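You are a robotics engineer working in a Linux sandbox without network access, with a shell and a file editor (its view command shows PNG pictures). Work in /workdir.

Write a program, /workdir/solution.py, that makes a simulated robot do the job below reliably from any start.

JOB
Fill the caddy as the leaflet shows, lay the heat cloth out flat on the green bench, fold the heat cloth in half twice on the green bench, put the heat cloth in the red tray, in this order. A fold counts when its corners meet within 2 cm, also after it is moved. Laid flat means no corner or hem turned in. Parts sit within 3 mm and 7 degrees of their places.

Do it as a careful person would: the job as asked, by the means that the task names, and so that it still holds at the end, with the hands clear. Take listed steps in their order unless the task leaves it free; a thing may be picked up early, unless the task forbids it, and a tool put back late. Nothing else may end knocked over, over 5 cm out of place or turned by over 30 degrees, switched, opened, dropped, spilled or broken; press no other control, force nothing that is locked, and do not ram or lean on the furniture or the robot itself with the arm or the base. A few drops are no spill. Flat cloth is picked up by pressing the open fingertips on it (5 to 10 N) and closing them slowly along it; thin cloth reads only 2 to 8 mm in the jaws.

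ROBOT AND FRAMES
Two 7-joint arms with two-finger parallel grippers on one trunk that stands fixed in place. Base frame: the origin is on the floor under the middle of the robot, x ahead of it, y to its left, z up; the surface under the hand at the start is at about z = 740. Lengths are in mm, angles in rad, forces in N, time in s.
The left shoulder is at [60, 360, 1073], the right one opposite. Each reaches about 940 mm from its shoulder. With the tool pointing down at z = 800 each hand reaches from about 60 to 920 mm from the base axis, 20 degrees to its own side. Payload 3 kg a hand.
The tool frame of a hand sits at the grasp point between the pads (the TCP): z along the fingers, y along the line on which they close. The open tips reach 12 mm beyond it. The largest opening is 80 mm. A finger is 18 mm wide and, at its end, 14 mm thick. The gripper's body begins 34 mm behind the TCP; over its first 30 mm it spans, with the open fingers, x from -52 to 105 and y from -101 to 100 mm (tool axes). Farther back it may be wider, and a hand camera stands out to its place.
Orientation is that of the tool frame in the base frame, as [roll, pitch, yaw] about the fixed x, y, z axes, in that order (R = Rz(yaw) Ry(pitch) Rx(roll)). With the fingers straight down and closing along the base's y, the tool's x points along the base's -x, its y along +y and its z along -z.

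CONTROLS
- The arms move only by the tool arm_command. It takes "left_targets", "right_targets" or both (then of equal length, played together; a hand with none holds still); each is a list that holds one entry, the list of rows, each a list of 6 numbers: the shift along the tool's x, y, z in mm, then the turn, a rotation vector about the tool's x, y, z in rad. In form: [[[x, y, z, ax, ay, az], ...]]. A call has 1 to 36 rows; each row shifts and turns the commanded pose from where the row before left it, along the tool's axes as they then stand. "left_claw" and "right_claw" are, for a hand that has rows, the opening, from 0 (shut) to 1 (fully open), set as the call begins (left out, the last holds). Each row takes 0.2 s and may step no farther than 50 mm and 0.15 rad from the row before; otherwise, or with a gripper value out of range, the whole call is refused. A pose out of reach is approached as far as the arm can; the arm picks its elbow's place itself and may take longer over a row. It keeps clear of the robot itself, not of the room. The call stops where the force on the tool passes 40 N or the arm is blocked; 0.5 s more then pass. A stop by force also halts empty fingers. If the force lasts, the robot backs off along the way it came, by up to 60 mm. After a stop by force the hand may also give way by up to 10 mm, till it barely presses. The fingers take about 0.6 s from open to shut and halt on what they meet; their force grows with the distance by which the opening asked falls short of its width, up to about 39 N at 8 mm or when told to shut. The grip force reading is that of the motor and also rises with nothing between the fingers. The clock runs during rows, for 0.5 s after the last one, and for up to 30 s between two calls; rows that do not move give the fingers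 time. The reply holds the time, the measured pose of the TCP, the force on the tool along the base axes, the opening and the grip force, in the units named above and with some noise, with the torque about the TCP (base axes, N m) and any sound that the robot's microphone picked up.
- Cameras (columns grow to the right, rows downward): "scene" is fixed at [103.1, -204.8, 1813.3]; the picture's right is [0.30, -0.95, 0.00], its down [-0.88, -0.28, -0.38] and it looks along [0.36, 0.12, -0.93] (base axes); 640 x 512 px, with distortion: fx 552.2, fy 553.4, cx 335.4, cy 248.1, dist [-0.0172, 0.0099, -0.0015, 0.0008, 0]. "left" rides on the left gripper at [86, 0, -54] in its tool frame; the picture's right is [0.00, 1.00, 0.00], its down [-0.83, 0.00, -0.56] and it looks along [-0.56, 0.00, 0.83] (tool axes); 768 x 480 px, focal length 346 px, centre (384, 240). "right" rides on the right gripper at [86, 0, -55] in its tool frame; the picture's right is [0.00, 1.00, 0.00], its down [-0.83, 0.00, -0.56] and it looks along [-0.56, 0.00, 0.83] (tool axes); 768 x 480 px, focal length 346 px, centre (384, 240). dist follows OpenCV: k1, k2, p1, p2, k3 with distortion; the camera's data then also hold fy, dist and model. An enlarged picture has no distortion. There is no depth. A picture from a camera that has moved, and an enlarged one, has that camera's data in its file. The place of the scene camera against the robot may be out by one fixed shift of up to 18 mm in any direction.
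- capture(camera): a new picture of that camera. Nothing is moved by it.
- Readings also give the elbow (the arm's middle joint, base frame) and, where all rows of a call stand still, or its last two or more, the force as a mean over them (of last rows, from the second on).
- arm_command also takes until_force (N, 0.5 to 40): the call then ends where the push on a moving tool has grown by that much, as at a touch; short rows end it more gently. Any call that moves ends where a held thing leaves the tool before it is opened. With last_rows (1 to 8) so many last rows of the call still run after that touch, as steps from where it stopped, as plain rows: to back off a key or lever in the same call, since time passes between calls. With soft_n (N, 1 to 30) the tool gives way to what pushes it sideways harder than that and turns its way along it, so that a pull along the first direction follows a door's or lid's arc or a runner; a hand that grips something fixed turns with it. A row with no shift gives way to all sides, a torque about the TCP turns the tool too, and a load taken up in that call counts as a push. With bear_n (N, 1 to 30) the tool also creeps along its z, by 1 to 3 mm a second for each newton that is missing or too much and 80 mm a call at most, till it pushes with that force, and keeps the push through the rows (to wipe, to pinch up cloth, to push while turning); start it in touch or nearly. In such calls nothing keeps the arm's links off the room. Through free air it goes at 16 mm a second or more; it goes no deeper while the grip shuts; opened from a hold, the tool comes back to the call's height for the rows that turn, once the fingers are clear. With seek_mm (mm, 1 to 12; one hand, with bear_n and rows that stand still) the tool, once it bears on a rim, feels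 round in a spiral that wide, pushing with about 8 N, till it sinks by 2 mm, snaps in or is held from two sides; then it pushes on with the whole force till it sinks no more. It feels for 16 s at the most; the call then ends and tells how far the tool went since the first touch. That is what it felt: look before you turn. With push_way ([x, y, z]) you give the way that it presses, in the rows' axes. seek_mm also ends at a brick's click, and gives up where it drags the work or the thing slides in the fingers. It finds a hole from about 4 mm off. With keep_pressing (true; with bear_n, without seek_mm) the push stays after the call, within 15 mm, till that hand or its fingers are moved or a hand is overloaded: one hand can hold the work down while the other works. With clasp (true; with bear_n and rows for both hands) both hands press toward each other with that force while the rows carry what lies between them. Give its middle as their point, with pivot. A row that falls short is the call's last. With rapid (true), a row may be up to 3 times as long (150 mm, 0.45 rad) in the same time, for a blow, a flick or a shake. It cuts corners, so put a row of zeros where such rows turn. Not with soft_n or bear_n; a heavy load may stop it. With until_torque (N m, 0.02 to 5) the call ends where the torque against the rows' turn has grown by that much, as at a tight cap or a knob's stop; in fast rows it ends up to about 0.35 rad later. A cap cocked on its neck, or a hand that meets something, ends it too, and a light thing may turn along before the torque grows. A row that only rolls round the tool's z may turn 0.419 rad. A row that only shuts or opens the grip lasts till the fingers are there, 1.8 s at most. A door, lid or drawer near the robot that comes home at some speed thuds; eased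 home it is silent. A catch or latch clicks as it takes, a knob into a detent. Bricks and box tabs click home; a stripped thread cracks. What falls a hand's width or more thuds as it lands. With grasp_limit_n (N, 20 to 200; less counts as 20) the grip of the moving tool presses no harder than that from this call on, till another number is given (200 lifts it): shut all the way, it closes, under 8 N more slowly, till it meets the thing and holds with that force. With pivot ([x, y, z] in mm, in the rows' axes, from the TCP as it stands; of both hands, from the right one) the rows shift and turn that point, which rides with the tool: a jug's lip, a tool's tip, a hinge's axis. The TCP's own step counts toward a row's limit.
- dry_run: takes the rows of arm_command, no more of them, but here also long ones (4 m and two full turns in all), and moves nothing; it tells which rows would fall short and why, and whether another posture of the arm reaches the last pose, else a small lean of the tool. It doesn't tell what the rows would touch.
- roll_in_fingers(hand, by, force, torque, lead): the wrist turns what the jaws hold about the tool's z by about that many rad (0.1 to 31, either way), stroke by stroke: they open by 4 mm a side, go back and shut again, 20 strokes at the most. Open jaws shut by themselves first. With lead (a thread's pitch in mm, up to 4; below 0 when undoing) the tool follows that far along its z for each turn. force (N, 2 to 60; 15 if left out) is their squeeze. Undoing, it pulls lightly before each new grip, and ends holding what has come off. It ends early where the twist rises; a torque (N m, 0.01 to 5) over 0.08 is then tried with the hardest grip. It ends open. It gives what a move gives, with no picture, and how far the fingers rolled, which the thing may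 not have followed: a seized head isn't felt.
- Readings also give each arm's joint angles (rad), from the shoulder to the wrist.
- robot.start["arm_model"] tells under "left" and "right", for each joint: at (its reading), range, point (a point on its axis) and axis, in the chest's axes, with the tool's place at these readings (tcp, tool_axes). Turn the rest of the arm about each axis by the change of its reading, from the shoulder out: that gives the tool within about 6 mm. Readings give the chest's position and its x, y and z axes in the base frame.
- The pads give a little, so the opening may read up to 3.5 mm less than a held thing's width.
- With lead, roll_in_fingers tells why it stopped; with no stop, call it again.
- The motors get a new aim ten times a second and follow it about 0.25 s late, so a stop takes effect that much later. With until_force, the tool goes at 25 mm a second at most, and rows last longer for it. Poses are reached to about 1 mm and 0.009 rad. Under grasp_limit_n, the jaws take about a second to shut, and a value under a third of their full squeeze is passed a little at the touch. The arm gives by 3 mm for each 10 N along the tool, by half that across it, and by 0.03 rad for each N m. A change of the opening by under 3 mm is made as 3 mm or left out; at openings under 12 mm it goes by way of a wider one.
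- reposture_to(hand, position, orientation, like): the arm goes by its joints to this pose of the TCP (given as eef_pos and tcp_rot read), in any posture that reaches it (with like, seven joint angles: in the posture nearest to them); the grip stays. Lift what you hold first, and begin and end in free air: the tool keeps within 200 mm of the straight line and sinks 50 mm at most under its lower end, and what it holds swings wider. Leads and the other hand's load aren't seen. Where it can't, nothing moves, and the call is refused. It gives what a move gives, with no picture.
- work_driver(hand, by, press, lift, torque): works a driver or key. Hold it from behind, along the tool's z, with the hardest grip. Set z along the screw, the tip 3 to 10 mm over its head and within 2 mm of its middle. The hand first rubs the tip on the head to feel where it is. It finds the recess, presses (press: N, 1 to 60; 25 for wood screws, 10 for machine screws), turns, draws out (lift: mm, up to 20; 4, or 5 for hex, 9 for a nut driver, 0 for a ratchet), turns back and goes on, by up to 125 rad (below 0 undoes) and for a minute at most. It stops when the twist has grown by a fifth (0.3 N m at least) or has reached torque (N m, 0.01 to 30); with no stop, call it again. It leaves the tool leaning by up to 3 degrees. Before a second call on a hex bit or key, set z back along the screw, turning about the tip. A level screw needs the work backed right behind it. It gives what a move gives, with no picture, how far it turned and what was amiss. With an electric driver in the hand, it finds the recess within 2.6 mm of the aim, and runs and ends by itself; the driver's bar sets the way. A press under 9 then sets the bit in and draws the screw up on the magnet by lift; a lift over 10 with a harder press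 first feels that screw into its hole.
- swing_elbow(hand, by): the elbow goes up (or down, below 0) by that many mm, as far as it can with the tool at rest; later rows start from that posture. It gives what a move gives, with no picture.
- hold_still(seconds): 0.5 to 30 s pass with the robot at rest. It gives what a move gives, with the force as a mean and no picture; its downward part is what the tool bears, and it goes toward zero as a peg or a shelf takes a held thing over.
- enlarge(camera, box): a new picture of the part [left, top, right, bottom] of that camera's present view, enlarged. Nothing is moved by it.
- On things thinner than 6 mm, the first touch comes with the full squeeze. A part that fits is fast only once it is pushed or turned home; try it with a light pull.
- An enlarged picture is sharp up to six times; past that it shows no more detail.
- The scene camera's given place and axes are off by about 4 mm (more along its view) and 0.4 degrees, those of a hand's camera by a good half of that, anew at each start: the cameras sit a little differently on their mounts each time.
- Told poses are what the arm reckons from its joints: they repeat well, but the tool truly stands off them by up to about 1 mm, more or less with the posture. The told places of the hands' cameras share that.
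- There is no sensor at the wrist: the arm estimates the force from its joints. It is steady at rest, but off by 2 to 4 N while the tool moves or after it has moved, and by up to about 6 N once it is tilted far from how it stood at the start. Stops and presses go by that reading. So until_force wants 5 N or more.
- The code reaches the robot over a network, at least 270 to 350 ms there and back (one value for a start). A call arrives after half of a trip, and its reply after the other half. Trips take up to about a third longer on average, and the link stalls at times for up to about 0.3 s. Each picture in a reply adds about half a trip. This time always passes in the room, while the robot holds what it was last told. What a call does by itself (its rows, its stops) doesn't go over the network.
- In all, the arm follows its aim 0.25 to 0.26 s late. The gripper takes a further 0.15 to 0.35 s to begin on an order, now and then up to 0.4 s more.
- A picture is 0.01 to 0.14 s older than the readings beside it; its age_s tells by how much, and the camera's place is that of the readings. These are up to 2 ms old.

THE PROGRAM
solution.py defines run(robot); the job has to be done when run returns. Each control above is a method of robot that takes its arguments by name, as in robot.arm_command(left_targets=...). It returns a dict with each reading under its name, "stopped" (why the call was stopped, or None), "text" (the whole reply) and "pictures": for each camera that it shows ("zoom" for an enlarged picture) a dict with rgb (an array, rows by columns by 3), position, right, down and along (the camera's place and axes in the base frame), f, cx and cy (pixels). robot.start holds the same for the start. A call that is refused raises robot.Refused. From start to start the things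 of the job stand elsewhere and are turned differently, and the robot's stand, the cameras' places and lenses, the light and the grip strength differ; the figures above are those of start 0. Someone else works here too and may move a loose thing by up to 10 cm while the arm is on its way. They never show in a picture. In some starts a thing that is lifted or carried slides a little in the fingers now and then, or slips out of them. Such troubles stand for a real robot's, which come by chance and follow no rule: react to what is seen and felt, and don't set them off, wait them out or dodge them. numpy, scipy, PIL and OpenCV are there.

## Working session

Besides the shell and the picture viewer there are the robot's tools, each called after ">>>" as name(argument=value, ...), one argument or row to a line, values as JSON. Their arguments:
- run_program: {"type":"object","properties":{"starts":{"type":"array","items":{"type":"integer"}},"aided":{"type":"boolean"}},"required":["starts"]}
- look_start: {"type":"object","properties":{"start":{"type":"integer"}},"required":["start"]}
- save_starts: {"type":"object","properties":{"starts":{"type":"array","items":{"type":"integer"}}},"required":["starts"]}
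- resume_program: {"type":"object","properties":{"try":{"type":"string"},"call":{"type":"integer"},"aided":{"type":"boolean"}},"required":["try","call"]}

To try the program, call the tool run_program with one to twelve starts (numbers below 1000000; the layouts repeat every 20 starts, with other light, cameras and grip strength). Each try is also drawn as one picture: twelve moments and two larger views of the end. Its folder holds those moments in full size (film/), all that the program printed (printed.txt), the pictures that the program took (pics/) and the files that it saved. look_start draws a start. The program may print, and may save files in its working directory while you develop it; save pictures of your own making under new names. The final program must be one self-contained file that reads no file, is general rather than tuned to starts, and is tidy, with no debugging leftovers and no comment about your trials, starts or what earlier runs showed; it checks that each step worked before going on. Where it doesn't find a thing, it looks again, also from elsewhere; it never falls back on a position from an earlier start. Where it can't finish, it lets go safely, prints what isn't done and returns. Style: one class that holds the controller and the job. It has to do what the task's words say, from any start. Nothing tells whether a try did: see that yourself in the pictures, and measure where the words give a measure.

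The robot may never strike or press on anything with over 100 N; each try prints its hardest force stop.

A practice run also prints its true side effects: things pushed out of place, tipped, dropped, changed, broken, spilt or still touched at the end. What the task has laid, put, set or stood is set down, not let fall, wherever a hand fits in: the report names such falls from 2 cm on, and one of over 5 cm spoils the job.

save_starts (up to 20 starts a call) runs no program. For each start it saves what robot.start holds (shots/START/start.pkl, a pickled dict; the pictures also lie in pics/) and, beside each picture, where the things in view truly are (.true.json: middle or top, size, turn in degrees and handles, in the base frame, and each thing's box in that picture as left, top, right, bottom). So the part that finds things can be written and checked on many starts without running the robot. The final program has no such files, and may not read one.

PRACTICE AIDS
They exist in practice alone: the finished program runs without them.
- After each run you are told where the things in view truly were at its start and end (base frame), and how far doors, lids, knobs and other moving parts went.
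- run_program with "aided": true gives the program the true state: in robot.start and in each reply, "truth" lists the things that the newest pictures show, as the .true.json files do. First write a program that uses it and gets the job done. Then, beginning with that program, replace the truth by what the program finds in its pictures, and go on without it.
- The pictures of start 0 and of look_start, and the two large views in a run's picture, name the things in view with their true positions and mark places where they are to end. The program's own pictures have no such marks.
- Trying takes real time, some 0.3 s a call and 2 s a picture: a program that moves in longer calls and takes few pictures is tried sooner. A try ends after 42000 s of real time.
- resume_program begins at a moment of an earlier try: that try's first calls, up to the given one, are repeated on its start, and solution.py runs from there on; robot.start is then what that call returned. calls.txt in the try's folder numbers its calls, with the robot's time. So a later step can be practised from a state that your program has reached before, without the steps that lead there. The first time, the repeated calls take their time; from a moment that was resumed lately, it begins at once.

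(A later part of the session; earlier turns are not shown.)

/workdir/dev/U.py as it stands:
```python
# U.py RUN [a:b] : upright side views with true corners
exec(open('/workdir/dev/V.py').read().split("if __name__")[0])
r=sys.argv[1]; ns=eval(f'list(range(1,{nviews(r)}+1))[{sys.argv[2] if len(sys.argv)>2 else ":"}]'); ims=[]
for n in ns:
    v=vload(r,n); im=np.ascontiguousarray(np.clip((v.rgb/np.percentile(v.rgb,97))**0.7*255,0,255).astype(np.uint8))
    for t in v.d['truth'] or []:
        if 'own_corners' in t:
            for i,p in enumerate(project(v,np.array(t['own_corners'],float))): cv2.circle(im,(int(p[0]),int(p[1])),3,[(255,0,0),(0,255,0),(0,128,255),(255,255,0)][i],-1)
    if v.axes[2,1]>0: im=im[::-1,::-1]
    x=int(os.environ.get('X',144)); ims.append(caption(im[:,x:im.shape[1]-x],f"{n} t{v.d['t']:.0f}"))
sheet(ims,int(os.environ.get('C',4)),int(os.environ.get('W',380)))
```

```bash
cd /workdir; for d in runs/168_start*; do echo "== ${d##*start}"; grep -E 'hang|stack|fin held|Traceback|UNFIN' $d/log.txt | cut -c1-150 | sed -E 's/  */ /g; s/\(\[\[.*//; s/^\[[0-9]+\] (hang )?//; s/\[ /[/g'; done
```

```text
== 513
top [-16 -21 -33 -38] [3 -5 -8 9] [6 -4 2 4] 4.7 R -1.1
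t24 [-27 -31 -40 -52] [1 -7 -11 4] [7 -3 4 8] 4.7 R 0.4
t0 [-14 -19 -31 -35] [1 -7 -5 12] [5 -5 1 3] 4.7 R -4.6
t80 35 [-37 -52 -70 -66] [17 19 10 22] [18 9 19 24] 4.7 R 1.4
back [-17 -21 -31 -33] [-5 -17 -15 5] [5 -6 -2 1] 4.3 R -4.2
t80 -35 [-51 -46 -51 -72] [-14 -25 -35 -16] [17 6 18 24] 4.3 R 4.2
back [-15 -20 -31 -29] [-1 -12 -1 23] [5 -8 -4 0] 4.0 R -12.4
lean -20 [-18 -16 -32 -42] [-32 -44 -40 -17] [9 -2 1 3] 4.0 R -6.7
lean 20 [-21 -28 -36 -33] [19 8 15 39] [5 -10 -4 3] 4.0 R -9.5
back [-20 -19 -33 -43] [-19 -34 -29 -3] [6 -7 -2 1] 4.0 R -7.4
low 35 [-21 -17 -24 -46] [-26 -41 -46 -25] [2 -9 -3 1] 4.0 R 1.4
stack 0 45 [-11 0 -4 -18] [10 0 3 16] [0 2 10 3] 24 24 4.7
fin held 0.0 
stack stowed 45 [-13 0 -5 -21] [8 0 1 12] [0 2 10 3] 24 24 18.0
fin held 0.0 
stack stowed 45 [-13 0 -5 -20] [8 0 2 12] [0 2 10 3] 24 24 18.0
== 515
top [-23 -15 -32 -38] [4 -24 -16 4] [7 2 3 4] 4.6 R -2.8
t24 [-20 -24 -33 -56] [8 -22 -15 10] [4 0 1 6] 3.6 R -3.2
t0 [-18 -20 -29 -43] [4 -26 -16 13] [4 0 -1 2] 5.2 R -6.7
t80 35 [-6 -46 -65 -67] [42 19 5 43] [19 10 18 29] 5.2 R 4.6
back [-24 -24 -26 -47] [6 -31 -36 2] [6 0 0 2] 5.0 R 3.2
t80 -35 [-43 -41 -40 -83] [0 -26 -36 -19] [11 9 15 27] 4.6 R 10.2
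back [-19 -20 -25 -46] [-1 -30 -32 5] [4 0 -1 2] 4.3 R -1.4
lean -20 [-27 -7 -10 -48] [-32 -52 -58 -38] [10 6 7 7] 4.3 R 4.2
lean 20 [-9 -28 -35 -35] [34 6 9 50] [6 -3 -2 6] 4.3 R -6.7
back [-27 -20 -27 -49] [-3 -36 -38 -4] [5 0 0 2] 4.3 R 1.1
low 35 [-28 -16 -16 -56] [-7 -42 -48 -22] [4 -2 1 5] 4.2 R 7.4
stack 0 45 [-14 0 -5 -20] [24 0 6 30] [0 2 6 1] 36 36 4.3
== 523
top [-25 -16 -32 -45] [-6 -26 -20 -13] [7 4 4 5] 5.5 R 0.4
t24 [-28 -19 -36 -51] [-3 -23 -20 -13] [7 3 4 8] 5.2 R 2.5
t0 [-21 -15 -32 -47] [-4 -26 -19 -10] [7 3 3 6] 5.2 R -0.4
t80 -35 [-57 -48 -51 -76] [2 -14 -22 -11] [16 13 20 31] 3.3 R 7.4
back [-13 -5 -19 -42] [-3 -24 -18 1] [5 2 0 5] 3.3 R -3.5
t80 35 [-35 -53 -67 -103] [42 3 0 2] [24 16 20 42] 3.3 R 15.2
back [-20 -7 -21 -44] [-1 -30 -27 0] [6 1 -1 5] 3.0 R -1.4
lean -20 [-22 6 -8 -37] [-35 -50 -55 -35] [13 9 8 8] 3.0 R 1.8
lean 20 [-10 -15 -29 -62] [42 12 21 34] [10 0 0 13] 3.0 R -0.4
back [-21 -9 -23 -49] [-1 -30 -25 0] [7 2 0 6] 3.0 R -2.1
low -35 [-25 -14 -26 -51] [-12 -37 -40 -6] [7 2 3 9] 3.0 R -1.1
stack 0 45 [-11 0 2 -12] [23 0 5 33] [3 2 8 9] 36 35 3.0
fin held 5.2 
stack stowed 45 [-22 0 -2 -23] [20 0 4 24] [9 6 14 11] 34 33 18.1
== 530
top [13 7 -12 -18] [5 -8 2 14] [3 -2 3 0] 5.7 R -6.7
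t24 [5 1 -19 -31] [18 5 8 18] [3 -3 4 3] 5.7 R -1.1
t0 [17 11 -8 -14] [7 -5 4 19] [3 -3 2 0] 5.7 R -7.4
t80 35 [-11 -48 -64 -78] [36 21 16 31] [16 11 20 27] 5.4 R 3.5
back [-15 -15 -28 -38] [-1 -23 -28 2] [3 -3 2 1] 5.1 R 0.7
t80 -35 [-51 -47 -50 -82] [-2 -19 -34 -15] [12 6 17 27] 4.8 R 9.9
back [-18 -18 -31 -42] [1 -22 -27 2] [3 -5 0 0] 4.8 R 1.4
lean -20 [-28 -13 -22 -44] [-26 -46 -56 -32] [9 2 8 5] 4.8 R 5.7
lean 20 [-15 -25 -37 -41] [25 2 3 33] [3 -8 -2 3] 4.5 R -3.2
back [-23 -19 -31 -48] [-7 -33 -36 -7] [4 -5 2 2] 4.5 R 1.1
low 35 [19 72 5 195] [11 2 -51 1] [-425 -455 -443 -381] 4.5 R 22.3
stack 0 45 [-49 0 -26 115] [13 0 84 -55] [-602 -637 -622 -566] 205 197 4.5
UNFINISHED the cloth was not found
== 533
top [-4 -3 -7 -32] [4 -16 -10 4] [5 -2 -1 1] 5.8 R -2.1
t24 [-18 -13 -17 -43] [7 -14 -10 -1] [5 -3 0 3] 5.8 R 1.4
t0 [-12 -12 -17 -38] [2 -19 -13 7] [5 -2 -1 0] 5.8 R -3.9
t80 -35 [-56 -49 -45 -80] [-5 -20 -24 -23] [15 9 16 25] 5.4 R 7.8
back [-13 -14 -19 -43] [-3 -24 -23 4] [5 -2 -1 1] 4.8 R -2.8
t80 35 [-25 -55 -60 -90] [28 8 1 24] [17 7 13 27] 4.8 R 3.9
back [-20 -13 -17 -45] [-8 -36 -36 -8] [6 -2 0 1] 4.8 R 0.0
lean -20 [-26 -1 -4 -42] [-38 -55 -58 -47] [14 6 9 7] 4.8 R 4.2
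lean 20 [-12 -31 -33 -46] [27 0 4 39] [5 -6 -3 4] 4.5 R -5.7
back [-25 -17 -21 -48] [-11 -42 -40 -13] [7 -1 1 1] 4.5 R 0.0
low -35 [-26 -28 -32 -56] [-4 -32 -32 -2] [5 -3 0 2] 4.2 R -0.7
stack 0 45 [-10 0 -3 -13] [12 0 4 16] [1 2 5 5] 21 21 4.5
fin held 0.0 
stack stowed 45 [-11 0 -3 -15] [10 0 3 13] [1 2 5 5] 20 20 17.9
fin held 0.0 
stack stowed 45 [-10 0 -3 -15] [12 0 3 14] [1 2 5 5] 20 20 17.9
== 535
top [24 15 9 13] [-13 -21 -10 5] [5 -5 -2 0] 4.8 R -10.2
t24 [26 18 9 7] [-1 -10 -3 13] [4 -6 -1 3] 4.8 R -7.4
t0 [32 23 17 21] [-13 -19 -9 6] [5 -5 -2 1] 4.8 R -10.2
t80 -35 [11 2 -5 -19] [15 13 2 5] [8 2 10 18] 4.5 R 7.4
back [28 17 5 -1] [-11 -14 -3 11] [5 -6 -5 -1] 4.2 R -11.7
t80 35 [-35 -40 -51 -64] [27 20 17 16] [19 6 13 23] 4.2 R 4.9
back [23 10 0 -6] [-12 -22 -17 -3] [5 -9 -6 -1] 3.9 R -4.9
lean -20 [39 30 20 11] [-30 -42 -38 -21] [10 -2 0 1] 3.9 R -4.6
lean 20 [22 10 1 -8] [16 11 14 29] [5 -11 -7 1] 3.9 R -5.7
back [25 12 2 -3] [-11 -22 -18 -1] [4 -10 -6 -2] 3.9 R -4.9
low -35 [11 5 -7 -14] [-2 -10 -6 6] [0 -14 -9 -4] 3.9 R -4.2
stack 0 45 [-42 0 -47 -60] [33 0 0 -24] [-715 -740 -740 -740] 65 64 3.9
UNFINISHED the cloth was not found
== 543
UNFINISHED dev time limit
== 550
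UNFINISHED the left hand cannot get to [675. 242. 930.]
== 553
== 555
top [3 2 -10 -17] [7 -8 5 16] [2 0 2 0] 5.5 R -7.8
t24 [-7 -5 -19 -32] [17 2 10 18] [3 0 4 3] 5.4 R -3.2
t0 [8 5 -5 -11] [9 -6 7 20] [2 -1 1 -1] 5.4 R -8.5
t80 35 [-11 -55 -61 -87] [41 27 8 22] [17 14 18 26] 5.2 R 13.4
back [-18 -21 -21 -53] [5 -24 -28 -9] [5 -2 1 3] 5.0 R 6.4
t80 -35 [21 24 3 -17] [-1 -32 -38 -4] [-36 -39 -39 -39] 4.1 R 3.2
back [-59 -56 -77 -97] [-1 -32 -38 -4] [-46 -49 -49 -49] 4.1 R 3.2
lean -20 [-59 -56 -77 -97] [-1 -32 -38 -4] [-46 -49 -49 -49] 4.1 R 3.2
lean 20 [-59 -56 -77 -97] [-1 -32 -38 -4] [-46 -49 -49 -49] 4.1 R 3.2
back [-59 -56 -77 -97] [-1 -32 -38 -4] [-47 -50 -50 -50] 4.1 R 3.2
low 35 [115 118 97 77] [-1 -32 -38 -4] [184 181 181 181] 4.1 R 3.2
stack 0 45 [-15 0 -16 -45] [-25 0 15 -9] [1 0 0 0] 46 46 4.1
fin held 3.3 
stack stowed 45 [-22 0 -6 -41] [-34 0 0 -30] [5 8 10 4] 51 51 17.9
== 563
UNFINISHED dev time limit
== 570
top [31 22 24 10] [-9 -18 -12 0] [7 0 19 2] 5.0 R -5.3
t24 [21 17 18 -2] [-3 -7 -1 4] [4 -1 18 4] 5.0 R -4.6
t0 [31 25 28 14] [-12 -16 -11 2] [7 0 19 2] 5.0 R -6.7
t80 35 [2 12 12 -7] [45 22 18 22] [15 10 29 17] 5.0 R 9.5
back [37 19 28 17] [-17 -32 -22 -9] [8 -1 19 0] 4.7 R -6.4
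t80 -35 [19 7 10 -14] [3 19 8 3] [10 8 26 19] 4.3 R 3.9
back [33 23 30 11] [-19 -25 -15 3] [7 -3 12 -2] 4.0 R -11.3
lean -20 [35 14 25 22] [-40 -49 -42 -22] [12 4 19 1] 4.0 R -8.8
lean 20 [37 32 33 8] [27 11 22 30] [7 -4 12 2] 4.0 R -4.9
back [35 23 30 18] [-15 -28 -18 0] [6 -4 11 -2] 4.0 R -8.8
low 35 [19 18 18 -6] [1 -14 -9 -3] [2 -8 11 -1] 4.0 R -0.4
stack 0 45 [-5 0 -14 -10] [3 0 -12 6] [0 1 3 19] 24 18 4.3
```

```bash
cd /workdir; cat dev/PAR.py; cat runs/168_start550/log.txt | cut -c1-260; for s in 155 166 156; do grep -E 'STEP|quarter|stack|halve' runs/104_start$s/log.txt | tail -9 | cut -c1-200 | sed 's/\.0//g'; echo; done
```

```text
import sys,re,glob,numpy as np
res={}
for r in sys.argv[1:]:
  for d in sorted(glob.glob(f'runs/{r}_start*')):
    s=int(d.split('start')[-1]); n='N' if s%20 in (0,3,7,10,13,15) else 'W'; H=I=B=None
    try: L=open(d+'/log.txt').read().split('\n')
    except: continue
    for l in L:
        if 'halve to' in l and '{' in l: I=eval(l[l.index('{'):])
        if 'quarter to' in l and '{' in l: B=eval(l[l.index('{'):])
        if 'FOLDED 330' in l: H=re.findall(r'(\d+)\]\)$',l); H=H and H[0]
        if re.match(r'\[\d+\] stack ',l) and I and B:
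            m=re.search(r'stack \S+ (-?45) \[([^\]]*)\] \[([^\]]*)\] \[([^\]]*)\] (\d+)',l)
            ob=list(B-I); B=None
            if m and len(ob)==1:
                a,b=[np.array(m[k].split(),int) for k in (2,3)]
                d2=round(np.hypot(a[:,None]-a,b[:,None]-b).max())
                res.setdefault((n,m[1],'odd' if ob[0]%2 else 'even'),[]).append(f'{r}/{s}:H{H},D{m[5]}({d2})')
for k in sorted(res): print(k,' '.join(res[k]))
[43] move ([], [('left', ([ 681.,  242.,  946., -180.,    4.,    1.]), ([ 675.,  242.,  930., -180.,    0.,    0.]))])
[45] move ([], [('left', ([ 686.,  240., 1104., -180.,    0.,    0.]), ([ 681.,  242., 1120., -180.,    4.,    1.]))])
[50] reset_posture 
[56] move ([], [('left', ([ 680.,  241.,  945., -180.,    4.,    0.]), ([ 675.,  242.,  930., -180.,    0.,    0.]))])
[59] reset_posture 
[60] move ([], [('left', ([ 686.,  241., 1105., -180.,    0.,   -0.]), ([ 680.,  241., 1120., -180.,    4.,    0.]))])
[66] reset_posture 
[72] move ([], [('left', ([ 679.,  241.,  944., -180.,    4.,    0.]), ([ 675.,  242.,  930., -180.,    0.,    0.]))])
[72] UNFINISHED the left hand cannot get to [675. 242. 930.]
[72] end
[598] quarter to [530. -50. -75.] lead -88.94 right [573.74 -69.52 754.53 1816 -22.     0.  ] [ 558.17 -134.65  758.53  150.    -22.      0.  ]
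[628] stack [1 2 3 0] crease [-14   0   3  -3] spine [ 2  0  5 13] z [0 1 5 8] 18 [3.6]
[647] stack [1 2 3 0] crease [-10   0   4  -1] spine [ 3  0  5 14] z [0 2 5 7] 16 [3.4]
[666] stack [1 2 3 0] crease [-11   0   3  -3] spine [ 5  0  2 12] z [1 2 5 7] 15 [3.4]
[685] stack [1 2 3 0] crease [-12   0   3  -4] spine [ 6  0  2 14] z [2 2 5 7] 16 [3.4]
[691] quartered ([[0, 0, 7], [4, -10, 1], [14, -2, 2], [14, 1, 5]], [15])
[731] STEP 7 [[502, 64, 748], [506, 54, 742], [516, 62, 743], [516, 65, 746]] None
[746] STEP 8 [[502, 64, 748], [506, 54, 742], [516, 62, 743], [516, 65, 746]] {'right': (([ 557., -155.,  756.,  151.,    0.,    0.]), 36)}
[797] STEP 9 [[511, -244, 754], [508, -247, 747], [515, -252, 748], [519, -251, 751]] None

[609] quarter to [570. -90. -60.] lead -162.73 right [ 509.91 -133.85  754.53  107.27  -22.      0.  ] [ 619.12 -164.48  758.53  165.    -22.      0.  ]
[639] stack [0 1 2 3] crease [-17   0   3 -13] spine [15  0  1 12] z [0 0 1 5] 24 [3.5]
[658] stack [0 1 2 3] crease [-14   0  -3 -11] spine [14  0  3  5] z [0 0 1 4] 20 [3.5]
[676] stack [0 1 2 3] crease [-16   0   0  -9] spine [13  0  1  4] z [0 0 1 4] 21 [3.5]
[694] stack [0 1 2 3] crease [-13   0   2  -8] spine [11  0  0  3] z [0 0 1 4] 19 [3.5]
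[700] quartered ([[0, 0, 0], [14, 10, 0], [14, 11, 1], [9, 2, 4]], [18])
[718] STEP 7 [[505, 1, 741], [519, 11, 741], [519, 12, 742], [514, 3, 745]] None
[733] STEP 8 [[505, 1, 741], [519, 11, 741], [519, 12, 742], [514, 3, 745]] {'right': (([ 623., -181.,  756.,  171.,    0.,    0.]), 36)}
[792] STEP 9 [[553, -297, 746], [565, -308, 745], [566, -308, 746], [556, -306, 749]] None

[506] quarter to [590. -90. -75.] lead -83.14 right [423.53 -78.12 754.53   6.86 -22.     0.  ] [ 607.93 -177.39  758.53   60.    -22.      0.  ]
[535] stack [2 0 1 3] crease [-23   0 -13 -12] spine [2 0 2 8] z [0 1 1 2] 23 [3.3]
[554] stack [2 0 1 3] crease [-19   0  -7  -4] spine [3 0 0 1] z [1 1 0 3] 19 [3.3]
[572] stack [2 0 1 3] crease [-19   0  -4  -2] spine [ 5  0 -1  0] z [0 1 0 3] 20 [3.3]
[590] stack [2 0 1 3] crease [-21   0  -3  -1] spine [ 6  0 -2 -3] z [0 1 0 3] 22 [3.3]
[596] quartered ([[0, 0, 1], [2, -3, 0], [21, -5, 0], [0, -2, 3]], [22])
[635] STEP 6 [[566, 26, 742], [568, 23, 741], [587, 21, 741], [566, 24, 744]] None
[648] STEP 7 [[566, 26, 742], [568, 23, 741], [587, 21, 741], [566, 24, 744]] {'right': (([ 610., -189.,  756.,   49.,    0.,    0.]), 36)}
[705] STEP 8 [[648, -348, 746], [648, -354, 745], [652, -375, 748], [646, -352, 749]] None
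```

```bash
cd /workdir && sed -n 1,135p src/50_caddy.py; grep -n "def fill_caddy" -A45 src/50_caddy.py; grep -n "def leaflet_points" -A8 src/20_hand.py; grep -n "def find_leaflet" -A32 src/10_vision.py
```

```text
    # ------------------------------------------------------------ filling the caddy

    def survey(self, shift=0.0):
        """Views of the whole work area, with the bench, the leaflet, the tray and the caddy found in them."""
        views = [self.look_from((x - shift / 2, y + shift), 1230, pitch) for x, y, pitch in (
            (450, -20, 34), (450, 250, 34), (450, 520, 34), (570, 540, 15), (570, 300, 15), (570, 60, 15))]
        self.cameras['left'].cast = colour_cast(views)
        for view in views:
            view.cast = self.cameras['left'].cast
        self.bench = find_bench(views)
        self.leaflet = find_leaflet(views, self.bench)
        self.tray = find_tray(views, self.bench)
        self.parking['right'][1] = max(self.tray[1] - 60, -480)
        self.caddy, _ = find_caddy(views, self.bench, (220, -250), (900, 720))
        cells = grid((200, -300), (900, 700), 10).reshape(-1, 2)
        self.covered = cells[blend(views, 'bench', at(cells, BENCH))[0] < 0.3]
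        return views

    def calibrate_camera(self):
        """Use the caddy as a target, to learn how the left camera truly sits on its mount."""
        views = []
        for yaw, side, height in ((0, -90, 1040), (0, 50, 930), (-90, 0, 930), (-180, 0, 930)):
            self.reach('left', tool_pose(placed((-25, side), (*self.caddy[:2], yaw)), height, yaw), 930, opening=80)
            views.append(self.look('left', at(self.caddy, CADDY_TOP), 90))
        fit = calibrate(views, self.caddy)
        if fit is None:
            return None
        self.cameras['left'].error, self.caddy = fit
        return dot_colours(views, self.caddy)

    def room_at(self, cells):
        """How far places are from the caddy, the leaflet and the tray."""
        return np.min([gap(box(self.caddy, np.negative(CADDY_HALF), CADDY_HALF), cells),
                       gap(box(self.leaflet, (0, -210), (193, 210)), cells),
                       gap(box(self.tray, (-115, -115), (115, 115)), cells)], 0)

    def find_loose(self, views, names):
        """Find the named parts where they stand on the bench."""
        cells = grid((200, -400), (900, 720), 2.5).reshape(-1, 2)
        cells = cells[(gap(self.bench, cells) < 0) & (self.room_at(cells) > 8)]
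        for view in views:
            mount(view, self.cameras['left'].error)
        self.loose = [Record(name=name, pose=pose, sure=score > 0.5 and not self.failed_at(pose))
                      for name in dict.fromkeys(names)
                      for pose, score in find_parts(views, name, cells, names.count(name)) if score > 0.28]

    def failed_at(self, pose):
        """Whether a close look or a grip has already failed at about this place or tool pose."""
        return any(len(other) == len(pose) and norm((other - pose)[[0, 1, *range(3, len(pose))]]) < 30 for other in self.failures)

    def hole_pose(self, hole):
        return np.append(placed(hole, self.caddy), self.caddy[2])

    def fill_caddy(self):
        """Tubes by the dots at their holes, then the candles, the block and the glue."""
        for shift in (0, 50, -50):
            views = self.survey(shift)
            colours = self.calibrate_camera()
            if colours:
                break
        else:
            raise Unfinished('the caddy was not found')
        places = dict(zip(colours, TUBE_HOLES))
        waiting = [Record(name=name, hole=hole, step=step, failures=0) for name, hole, step in zip(
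            TUBE_COLOURS + ('candle', 'candle', 'block', 'glue'),
            [places[colour] for colour in TUBE_COLOURS] + CANDLE_HOLES + [BLOCK_HOLE, GLUE_HOLE],
            (1, 1, 1, 1, 2, 2, 3, 4))]
        self.find_loose(views, [slot.name for slot in waiting])
        while waiting:
            slot = min(waiting, key=lambda slot: (slot.step, slot.failures // 3))
            if self.seat_part(slot):
                waiting.remove(slot)
                self.seated.append(slot)
                waiting = waiting or self.empty_slots()
                if len(self.loose) >= len(waiting):
                    continue
            slot.failures += 1
            if slot.failures > 8:
                raise Unfinished(f'the {slot.name} part could not be put in the caddy')
            views = self.survey(40 * (slot.failures % 3 - 1))
            self.find_loose(views, [slot.name for slot in waiting])
            if slot in waiting and not any(part.sure for part in self.loose if part.name == slot.name):
                self.right_part(views, slot.name)

    def empty_slots(self):
        """Look down on the caddy, and give back the slots in which no part shows."""
        self.loose, empty = [], self.seated
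        for shift in ((0, 0), (-50, 40), (-50, -40)):
            views = [self.look_from(self.caddy[:2] + shift, 1200, target=at(self.caddy, CADDY_TOP + 50), half=110)]
            empty = [slot for slot in empty if top_shows(views, slot.name, self.hole_pose(slot.hole), HOLE_FLOOR) < 0.3]
            if not empty:
                break
        self.seated = [slot for slot in self.seated if slot not in empty]
        return empty

    def seat_part(self, slot):
        """Take a part to its hole, by way of a free spot on the bench if one grip will not do."""
        parts = [part for part in self.loose if part.name == slot.name]
        if not parts:
            return False
        part = max(parts, key=lambda part: (
            part.sure, clearance(tool_pose(part.pose, 810), 30, self.obstacles(part))[0]))
        plan = self.plan_transfer(part, self.hole_pose(slot.hole), HOLE_FLOOR)
        if plan is None and self.move_aside(part):
            plan = self.plan_transfer(part, self.hole_pose(slot.hole), HOLE_FLOOR)
        if not (plan and self.pick_part(part, plan)):
            return False
        if self.insert_part(part, plan, slot.hole):
            return True
        if self.holds(part):
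            self.set_down(part, plan.place[4])
        return False

    def free_spots(self):
        """Poses on the bench, in easy reach and clear of everything, turned as the caddy is; the best first."""
        cells = grid((250, -200), (750, 700), 20).reshape(-1, 2)
        cells = cells[np.abs(norm(cells - SHOULDERS['left'][:2]) - 480) < 100]
        room = np.minimum(KDTree(np.vstack([self.obstacles()[:, :2], self.covered])).query(cells)[0],
                          -gap(self.bench, cells))
        order = np.argsort(0.05 * norm(cells - self.caddy[:2]) - np.minimum(room, 140))
        return at(cells[order[room[order] >= min(room.max(), 70)]], self.caddy[2])

    def plan_transfer(self, part, goal, floor):
        """The best way to take a part to a goal that the arm can follow, or None."""
        for plan in plan_transfers(part.name, part.pose, goal, floor, self.obstacles(part)):
            path = np.vstack([self.way('left', self.pose('left'), plan.pick, 930),
                              self.way('left', plan.pick, plan.place, plan.carry)])
            if self.can_follow({'left': path}):
                return plan
        return None

    def move_aside(self, part):
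        """Stand a part on a free spot."""
        plan = self.plan_transfer(part, self.free_spots()[0], BENCH)
55:    def fill_caddy(self):
56-        """Tubes by the dots at their holes, then the candles, the block and the glue."""
57-        for shift in (0, 50, -50):
58-            views = self.survey(shift)
59-            colours = self.calibrate_camera()
60-            if colours:
61-                break
62-        else:
63-            raise Unfinished('the caddy was not found')
64-        places = dict(zip(colours, TUBE_HOLES))
65-        waiting = [Record(name=name, hole=hole, step=step, failures=0) for name, hole, step in zip(
66-            TUBE_COLOURS + ('candle', 'candle', 'block', 'glue'),
67-            [places[colour] for colour in TUBE_COLOURS] + CANDLE_HOLES + [BLOCK_HOLE, GLUE_HOLE],
68-            (1, 1, 1, 1, 2, 2, 3, 4))]
69-        self.find_loose(views, [slot.name for slot in waiting])
70-        while waiting:
71-            slot = min(waiting, key=lambda slot: (slot.step, slot.failures // 3))
72-            if self.seat_part(slot):
73-                waiting.remove(slot)
74-                self.seated.append(slot)
75-                waiting = waiting or self.empty_slots()
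76-                if len(self.loose) >= len(waiting):
77-                    continue
78-            slot.failures += 1
79-            if slot.failures > 8:
80-                raise Unfinished(f'the {slot.name} part could not be put in the caddy')
81-            views = self.survey(40 * (slot.failures % 3 - 1))
82-            self.find_loose(views, [slot.name for slot in waiting])
83-            if slot in waiting and not any(part.sure for part in self.loose if part.name == slot.name):
84-                self.right_part(views, slot.name)
85-
86-    def empty_slots(self):
87-        """Look down on the caddy, and give back the slots in which no part shows."""
88-        self.loose, empty = [], self.seated
89-        for shift in ((0, 0), (-50, 40), (-50, -40)):
90-            views = [self.look_from(self.caddy[:2] + shift, 1200, target=at(self.caddy, CADDY_TOP + 50), half=110)]
91-            empty = [slot for slot in empty if top_shows(views, slot.name, self.hole_pose(slot.hole), HOLE_FLOOR) < 0.3]
92-            if not empty:
93-                break
94-        self.seated = [slot for slot in self.seated if slot not in empty]
95-        return empty
96-
97-    def seat_part(self, slot):
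98-        """Take a part to its hole, by way of a free spot on the bench if one grip will not do."""
99-        parts = [part for part in self.loose if part.name == slot.name]
100-        if not parts:
98:def leaflet_points(pose):
99-    points = grid((0, -216), (193, 217), 12).reshape(-1, 2)
100-    heights = np.interp(points[:, 0], (0, 136, 160, 193), (BENCH + 15, LEAFLET_TOP, LEAFLET_TOP, BENCH + 15))
101-    return at(placed(points, pose), heights)
102-
103-
104-def tray_points(pose):
105-    return at(placed(ring(115, 80, square=True)[0], pose), BENCH + 30)
106-
474:def find_leaflet(views, bench):
475-    """The middle of the leaflet's front foot, with the direction in which it leans back."""
476-    def weights(points):
477-        depth, side = points[..., 0], np.abs(points[..., 1])
478-        foot, before = (depth > 0) & (depth < 12), (depth < 0) & (depth > -14)
479-        return 1.0 * (foot & (side < 205)) - (before & (side < 225)) - 2 * (foot & (side > 215))
480-    cells = grid((450, -450), (1000, 800), 4)
481-    return match_colour(views, 'paper', [BENCH + 3], weights, cells, range(-40, 41, 2), bench)
482-
483-
484-def find_tray(views, bench):
485-    def weights(points):
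486-        outside = np.abs(points).max(-1) - 115
487-        return 1.0 * ((outside < 0) & (outside > -30)) - ((outside >= 0) & (outside < 20))
488-    cells = grid((200, -750), (900, 100), 3)
489-    return match_colour(views, 'red', [BENCH + 2, BENCH + 30], weights, cells, range(-44, 46, 2), bench)
490-
491-
492-def find_bench(views):
493-    """The corners of the part of the green bench that the views show."""
494-    cells = grid((150, -800), (1150, 800), 5)
495-    green = opened(blend(views, 'bench', at(cells, BENCH))[0] > 0.6, 4)
496-    top = cells[green & largest(grown(green, 6))].astype(np.float32)
497-    return cv2.boxPoints(cv2.minAreaRect(top)).astype(float)
498-
499-
500-def heap(views, cells, bench):
501-    """The cells that the cloth covers: its colour, over more room than any part takes."""
502-    step = cells[1, 0, 0] - cells[0, 0, 0]
503-    mask = (blend(views, 'cloth', at(cells, BENCH + 10))[0] > 0.5) & (gap(bench, cells) < 0)
504-    return grown(opened(mask, 24 / step), 12 / step)
```

```bash
cd /workdir && sed -n 95,262p src/10_vision.py; cat dev/V.py | head -30
```

```text
def at(points, height):
    points = np.asarray(points, float)[..., :2]
    return np.concatenate([points, np.broadcast_to(height, points.shape[:-1])[..., None]], -1)


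def ring(radius, count=32, square=False):
    """Points on a circle or on a square (radius: a half side or two), and their outward normals."""
    if not square:
        normals = heading(np.arange(count) * 360 / count)
        return normals * radius, normals
    normals = np.repeat(heading(np.arange(4) * 90), count // 4, 0)
    along = np.tile(np.linspace(-0.85, 0.85, count // 4), 4)[:, None]
    return (normals + across(normals) * along) * radius, normals


def box(pose, low, high):
    """The corners of a rectangle that is given in a pose's own frame."""
    return placed([low, (high[0], low[1]), high, (low[0], high[1])], pose)


def gap(corners, points):
    """How far points lie outside a convex polygon, by its sides; negative inside."""
    normals = unit(across(np.roll(corners, -1, 0) - corners))
    normals *= np.sign(((corners - corners.mean(0)) * normals).sum(1))[:, None]
    return (points[..., :2] @ normals.T - (corners * normals).sum(1)).max(-1)


def grid(low, high, step):
    xs, ys = np.arange(low[0], high[0], step), np.arange(low[1], high[1], step)
    return np.stack(np.meshgrid(xs, ys, indexing='ij'), -1).astype(float)


# ---------------------------------------------------------------- pictures

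def tints(rgb):
    """Per pixel: log(red/green), log(blue/green) and log(green)."""
    log = np.log(cv2.GaussianBlur(rgb, (0, 0), 0.8) + 6)
    return np.dstack([log[..., 0] - log[..., 1], log[..., 2] - log[..., 1], log[..., 1]])


def make_view(picture, tool, opening):
    """A picture with its camera, and a mask of the pixels that the hand's own fingers leave free."""
    rgb = picture['rgb'].astype(np.float32)
    axes = np.stack([picture['right'], picture['down'], picture['along']], 1).astype(float)
    view = Record(rgb=rgb, tints=tints(rgb), told=(np.array(picture['position'], float), axes),
                  focal=picture['f'], centre=np.array([picture['cx'], picture['cy']]) - 0.5,
                  free=np.ones(rgb.shape[:2], np.float32), cast=None, maps={})
    mount(view, np.zeros(6))
    section = [(-3, 15), (17, 15), (17, -7), (29, -23), (29, -40), (8, -40), (-3, -7)]
    for side in (-1, 1):
        finger = [(x, side * (opening / 2 + y), z) for x in (-13, 13) for y, z in section]
        hide(view, tool[0] + tool[1].apply(finger))
    return view


def hide(view, points):
    """Leave the part of a picture that a convex thing covers out of all measuring."""
    if ((points - view.position) @ view.axes[:, 2]).min() > 5:
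        cv2.fillConvexPoly(view.free, cv2.convexHull(project(view, points).astype(np.int32)), 0)


def mount(view, error):
    """Set the camera's place from the told one and its mounting error (shift in mm, turn in rad)."""
    position, axes = view.told
    view.position = position + axes @ error[:3]
    view.axes = axes @ Rotation.from_rotvec(error[3:]).as_matrix()


def project(view, points):
    local = (points - view.position) @ view.axes
    return view.centre + view.focal * local[..., :2] / np.maximum(local[..., 2:], 1.0)


def unproject(view, pixels, height):
    """Where the rays through the pixels meet the level plane at that height."""
    rays = at((pixels - view.centre) / view.focal, 1.0) @ view.axes.T
    reach = (height - view.position[2]) / np.minimum(rays[..., 2], -1e-3)
    return view.position[:2] + rays[..., :2] * reach[..., None]


def sample(view, image, points):
    """The image's values at points of the room; zero outside the picture."""
    pixels = project(view, points).astype(np.float32).reshape(-1, 2)
    padded = np.concatenate([pixels, np.zeros((-len(pixels) % 1024, 2), np.float32)])
    values = cv2.remap(image, padded.reshape(-1, 1024, 2), None, cv2.INTER_LINEAR)
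    return values.reshape(len(padded), -1)[:len(pixels)].reshape(points.shape[:-1] + image.shape[2:])


def colour_cast(views):
    """The tints of the bench, which fills most of the work area, where it mirrors the sky least."""
    area = at(grid((380, -250), (700, 500), 6), BENCH)
    seen = np.concatenate([sample(v, v.tints, area)[sample(v, v.free, area) > 0.99] for v in views])
    rough = np.median(seen[seen[:, 0] < np.percentile(seen[:, 0], 40)], 0)
    seen = seen[(np.abs(seen - rough) < (0.15, 0.3, 9)).all(1)]
    return np.median(seen[seen[:, 1] < np.percentile(seen[:, 1], 30)], 0)


def coloured(view, name):
    """Per pixel, from 0 to 1, how well it has the named colour."""
    if name not in view.maps:
        low, high = np.array(COLOURS[name]).T
        relative = view.tints - view.cast
        if name == 'cloth':  # blue light from the sky takes away some of its red
            relative[..., 0] += 0.55 * np.maximum(relative[..., 1], 0)
        inside = np.minimum(relative - low, high - relative) / (0.06, 0.06, 0.2) + 0.5
        red, green, blue = np.moveaxis(view.rgb, -1, 0)
        glare = (green > 249) & (red >= blue if name == 'green' else (red > 249) & (name in PALE))
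        view.maps[name] = np.clip(inside.min(-1), glare, 1).astype(np.float32)
    return view.maps[name]


def blend(views, name, points):
    """The mean match with a colour at the points over the views, and how many views see them."""
    seen = [sample(v, v.free, points) for v in views]
    total = sum(sample(v, coloured(v, name), points) * s for v, s in zip(views, seen))
    return total / np.maximum(sum(seen), 0.5), sum(seen)


def grown(mask, radius):
    """A mask grown by a radius in cells, or shrunk where that is negative."""
    if radius < 0:
        return ~grown(~mask, -radius)
    return cv2.distanceTransform(np.uint8(~mask), cv2.DIST_L2, cv2.DIST_MASK_PRECISE) <= radius


def opened(mask, radius):
    return grown(grown(mask, -radius), radius)


def largest(mask):
    """The largest connected part of a mask."""
    count, labels, stats, _ = cv2.connectedComponentsWithStats(np.uint8(mask))
    return labels == 1 + stats[1:, cv2.CC_STAT_AREA].argmax() if count > 1 else mask


def match_pattern(cells, maps, pattern, angles):
    """The pose at which a level pattern best fits maps of the cells, and that fit from 0 to 1.

    For points of its own frame, the pattern gives one set of weights, for or against, for each map.
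    """
    step = cells[1, 0, 0] - cells[0, 0, 0]
    count = int(230 / step)
    patch = grid((-count, -count), (count + 1, count + 1), 1) * step
    best = (None, -1.0)
    for angle in angles:
        scores = 1
        for values, weights in zip(maps, pattern(turned(patch, -angle))):
            kernel = (weights / np.abs(weights).sum()).astype(np.float32)
            scores *= 0.5 + cv2.filter2D(np.float32(values - 0.5), -1, kernel, borderType=cv2.BORDER_CONSTANT)
        if scores.max() > best[1]:
            best = (np.append(cells.reshape(-1, 2)[scores.argmax()], angle), float(scores.max()))
    return best


def match_colour(views, name, heights, weights, cells, angles, bench):
    """The pose on the bench at which a level pattern of weights best fits a colour seen at all heights."""
    blends = [blend(views, name, at(cells, height)) for height in heights]
    colour = np.min([np.where(seen > 0.5, match, 0.5) for match, seen in blends], 0) * (gap(bench, cells) < -10)
    return match_pattern(cells, [colour], lambda points: [weights(points)], angles)[0]


def find_edges(view, points, normals, reach, darker=False):
    """Along each level normal, the offset of the strongest edge within reach, and its strength."""
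    pixel = np.median(norm(points - view.position)) / view.focal
    step = max(pixel / 2, reach / 24)
    offsets = np.arange(-int(reach / step) - 3, int(reach / step) + 4) * step
import sys,glob,pickle,time,os
sys.path.insert(0,'/workdir/dev')
for _f in sorted(glob.glob('/workdir/src/[123]*.py')): exec(open(_f).read())
np.set_printoptions(precision=2,suppress=True,linewidth=200)
def rundir(r): return sorted(glob.glob(f'/workdir/runs/{r}'))[-1] if glob.glob(f'/workdir/runs/{r}') else sorted(glob.glob(f'/workdir/runs/{r}*'))[-1]
def vload(r,n):
    d=pickle.load(open(f'{rundir(r)}/views/{n:03d}.pkl','rb')); p,A=d['told']
    v=make_view(dict(rgb=cv2.imdecode(d['png'],1),position=p,right=A[:,0],down=A[:,1],along=A[:,2],f=d['focal'],cx=d['centre'][0]+.5,cy=d['centre'][1]+.5),(d['pose'][:3],orientation(d['pose'])),d['width'])
    v.cast=d['cast']; mount(v,d['err']); v.d=d; v.n=n; return v
def nviews(r): return len(glob.glob(f'{rundir(r)}/views/*.pkl'))
def sheet(ims,cols,W,name='/workdir/v/m.png'):
    ims=[cv2.resize(np.clip(i,0,255).astype(np.uint8),(W,int(i.shape[0]*W/i.shape[1])),interpolation=cv2.INTER_AREA) for i in ims]; H=max(i.shape[0] for i in ims)
    M=np.zeros((H*((len(ims)+cols-1)//cols),W*cols,3),np.uint8)
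    for k,i in enumerate(ims): M[k//cols*H:k//cols*H+i.shape[0],k%cols*W:(k%cols+1)*W]=i if i.ndim==3 else i[...,None]
    cv2.imwrite(name,M[:,:,::-1])
def dots(im,px,col=(255,255,0),r=1):
    for p in np.reshape(px,(-1,2)): cv2.circle(im,(int(round(p[0])),int(round(p[1]))),r,col,-1)
    return im
def caption(im,t,s=0.9):
    im=np.ascontiguousarray(np.clip(im,0,255).astype(np.uint8)); cv2.putText(im,str(t),(5,int(28*s)),0,s,(255,255,0),2); return im
if __name__=='__main__':
    r=sys.argv[1]; ns=eval(f'list(range(1,{nviews(r)}+1))[{sys.argv[2]}]') if ':' in sys.argv[2] else [int(a) for a in sys.argv[2:]]
    V=[vload(r,n) for n in ns]; sheet([caption(v.rgb,f"{v.n} t{v.d['t']:.0f}") for v in V],int(os.environ.get('C',3)),int(os.environ.get('W',480)))
```

```bash
cd /workdir && X=0 C=3 W=480 python dev/U.py 168_start550 0:6
```

```text
(no output)
```

View /workdir/v/m.png

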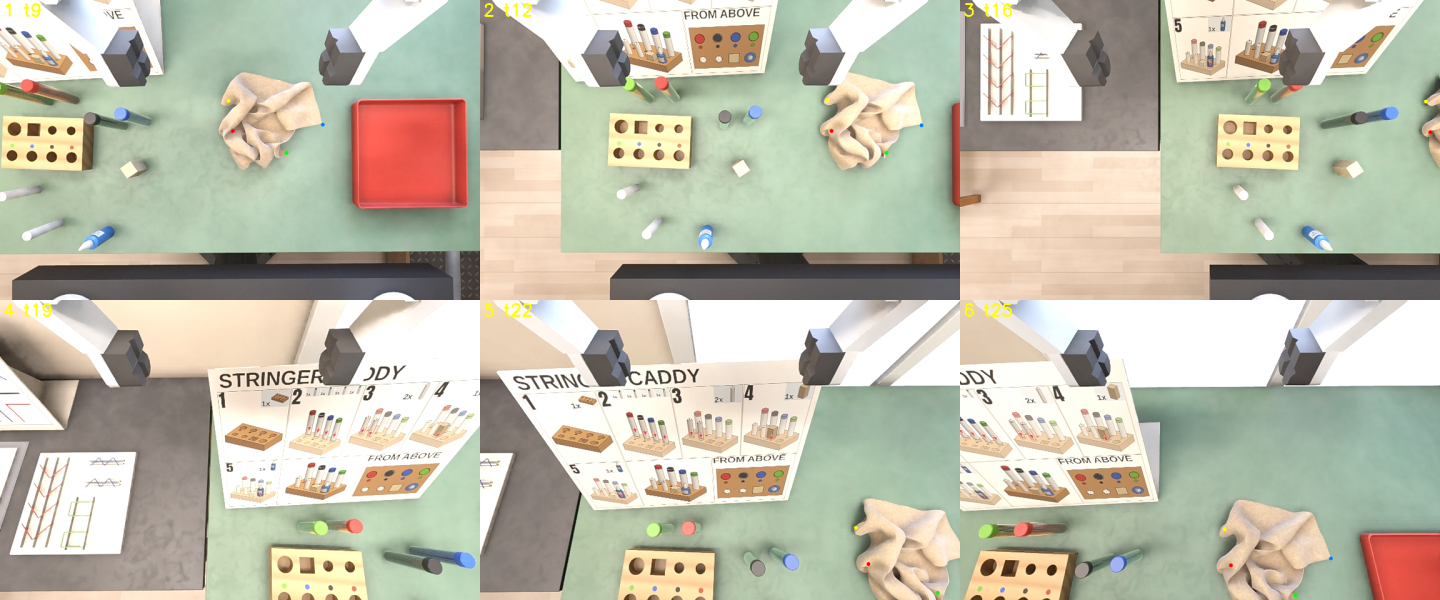

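```bash
cd /workdir && wc -l src/*.py && grep -n "def " src/10_vision.py src/50_caddy.py
```

```text
   504 src/10_vision.py
   171 src/20_hand.py
   268 src/30_cloth_vision.py
   449 src/35_cloth_plans.py
   200 src/40_control.py
   328 src/50_caddy.py
   345 src/60_cloth.py
   207 src/70_fold.py
  2472 total
src/10_vision.py:59:def heading(angle):
src/10_vision.py:65:def bearing(vector):
src/10_vision.py:69:def wrap(angle, period=360):
src/10_vision.py:73:def norm(vector):
src/10_vision.py:77:def unit(vector):
src/10_vision.py:81:def across(vector):
src/10_vision.py:86:def turned(points, angle):
src/10_vision.py:92:def placed(points, pose):
src/10_vision.py:97:def at(points, height):
src/10_vision.py:102:def ring(radius, count=32, square=False):
src/10_vision.py:112:def box(pose, low, high):
src/10_vision.py:117:def gap(corners, points):
src/10_vision.py:124:def grid(low, high, step):
src/10_vision.py:131:def tints(rgb):
src/10_vision.py:137:def make_view(picture, tool, opening):
src/10_vision.py:152:def hide(view, points):
src/10_vision.py:158:def mount(view, error):
src/10_vision.py:165:def project(view, points):
src/10_vision.py:170:def unproject(view, pixels, height):
src/10_vision.py:177:def sample(view, image, points):
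src/10_vision.py:185:def colour_cast(views):
src/10_vision.py:194:def coloured(view, name):
src/10_vision.py:208:def blend(views, name, points):
src/10_vision.py:215:def grown(mask, radius):
src/10_vision.py:222:def opened(mask, radius):
src/10_vision.py:226:def largest(mask):
src/10_vision.py:232:def match_pattern(cells, maps, pattern, angles):
src/10_vision.py:251:def match_colour(views, name, heights, weights, cells, angles, bench):
src/10_vision.py:258:def find_edges(view, points, normals, reach, darker=False):
src/10_vision.py:276:def fit_outline(views, outline, pose, reaches, darker=False):
src/10_vision.py:301:def caddy_outline(_, pose):
src/10_vision.py:312:def caddy_weights(points):
src/10_vision.py:320:def find_caddy(views, bench, low, high):
src/10_vision.py:328:def calibrate(views, pose):
src/10_vision.py:330:    def misfit(values):
src/10_vision.py:353:def dot_colours(views, pose):
src/10_vision.py:363:def part_outline(view, part, places, angle=0.0, foot=BENCH):
src/10_vision.py:379:def part_scores(views, name, places, angle=0.0, foot=BENCH):
src/10_vision.py:398:def find_parts(views, name, places, count=1, apart=22, foot=BENCH):
src/10_vision.py:419:def fit_part(view, name, pose, foot=BENCH):
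src/10_vision.py:421:    def outline(seen_from, trial):
src/10_vision.py:430:def top_shows(views, name, pose, foot):
src/10_vision.py:436:def find_lying(views, name, cells, allowed, bench):
src/10_vision.py:443:    def pattern(local):
src/10_vision.py:448:    def outline(_, pose):
src/10_vision.py:457:def top_forward(view, name, pose):
src/10_vision.py:461:    def top_likeness(trial):
src/10_vision.py:474:def find_leaflet(views, bench):
src/10_vision.py:476:    def weights(points):
src/10_vision.py:484:def find_tray(views, bench):
src/10_vision.py:485:    def weights(points):
src/10_vision.py:492:def find_bench(views):
src/10_vision.py:500:def heap(views, cells, bench):
src/50_caddy.py:4:    def survey(self, shift=0.0):
src/50_caddy.py:20:    def calibrate_camera(self):
src/50_caddy.py:32:    def room_at(self, cells):
src/50_caddy.py:38:    def find_loose(self, views, names):
src/50_caddy.py:48:    def failed_at(self, pose):
src/50_caddy.py:52:    def hole_pose(self, hole):
src/50_caddy.py:55:    def fill_caddy(self):
src/50_caddy.py:86:    def empty_slots(self):
src/50_caddy.py:97:    def seat_part(self, slot):
src/50_caddy.py:115:    def free_spots(self):
src/50_caddy.py:124:    def plan_transfer(self, part, goal, floor):
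src/50_caddy.py:133:    def move_aside(self, part):
src/50_caddy.py:138:    def pick_part(self, part, plan):
src/50_caddy.py:153:    def take(self, part, grip, foot):
src/50_caddy.py:167:    def holds(self, part):
src/50_caddy.py:170:    def foot(self, part):
src/50_caddy.py:175:    def carry(self, part, place, height, pose):
src/50_caddy.py:181:    def lower(self, part, place, height, pose):
src/50_caddy.py:186:    def let_go(self, middle):
src/50_caddy.py:197:    def set_down(self, part, pitch, lying=None):
src/50_caddy.py:202:        def options():
src/50_caddy.py:225:    def right_part(self, views, name):
src/50_caddy.py:244:    def inspect_lying(self, name, rough):
src/50_caddy.py:257:    def handle_lying(self, part):
src/50_caddy.py:273:    def refit_caddy(self, part):
src/50_caddy.py:275:        def view_of(half):
src/50_caddy.py:292:    def insert_part(self, part, plan, hole):
src/50_caddy.py:322:    def is_seated(self, name, hole):
```

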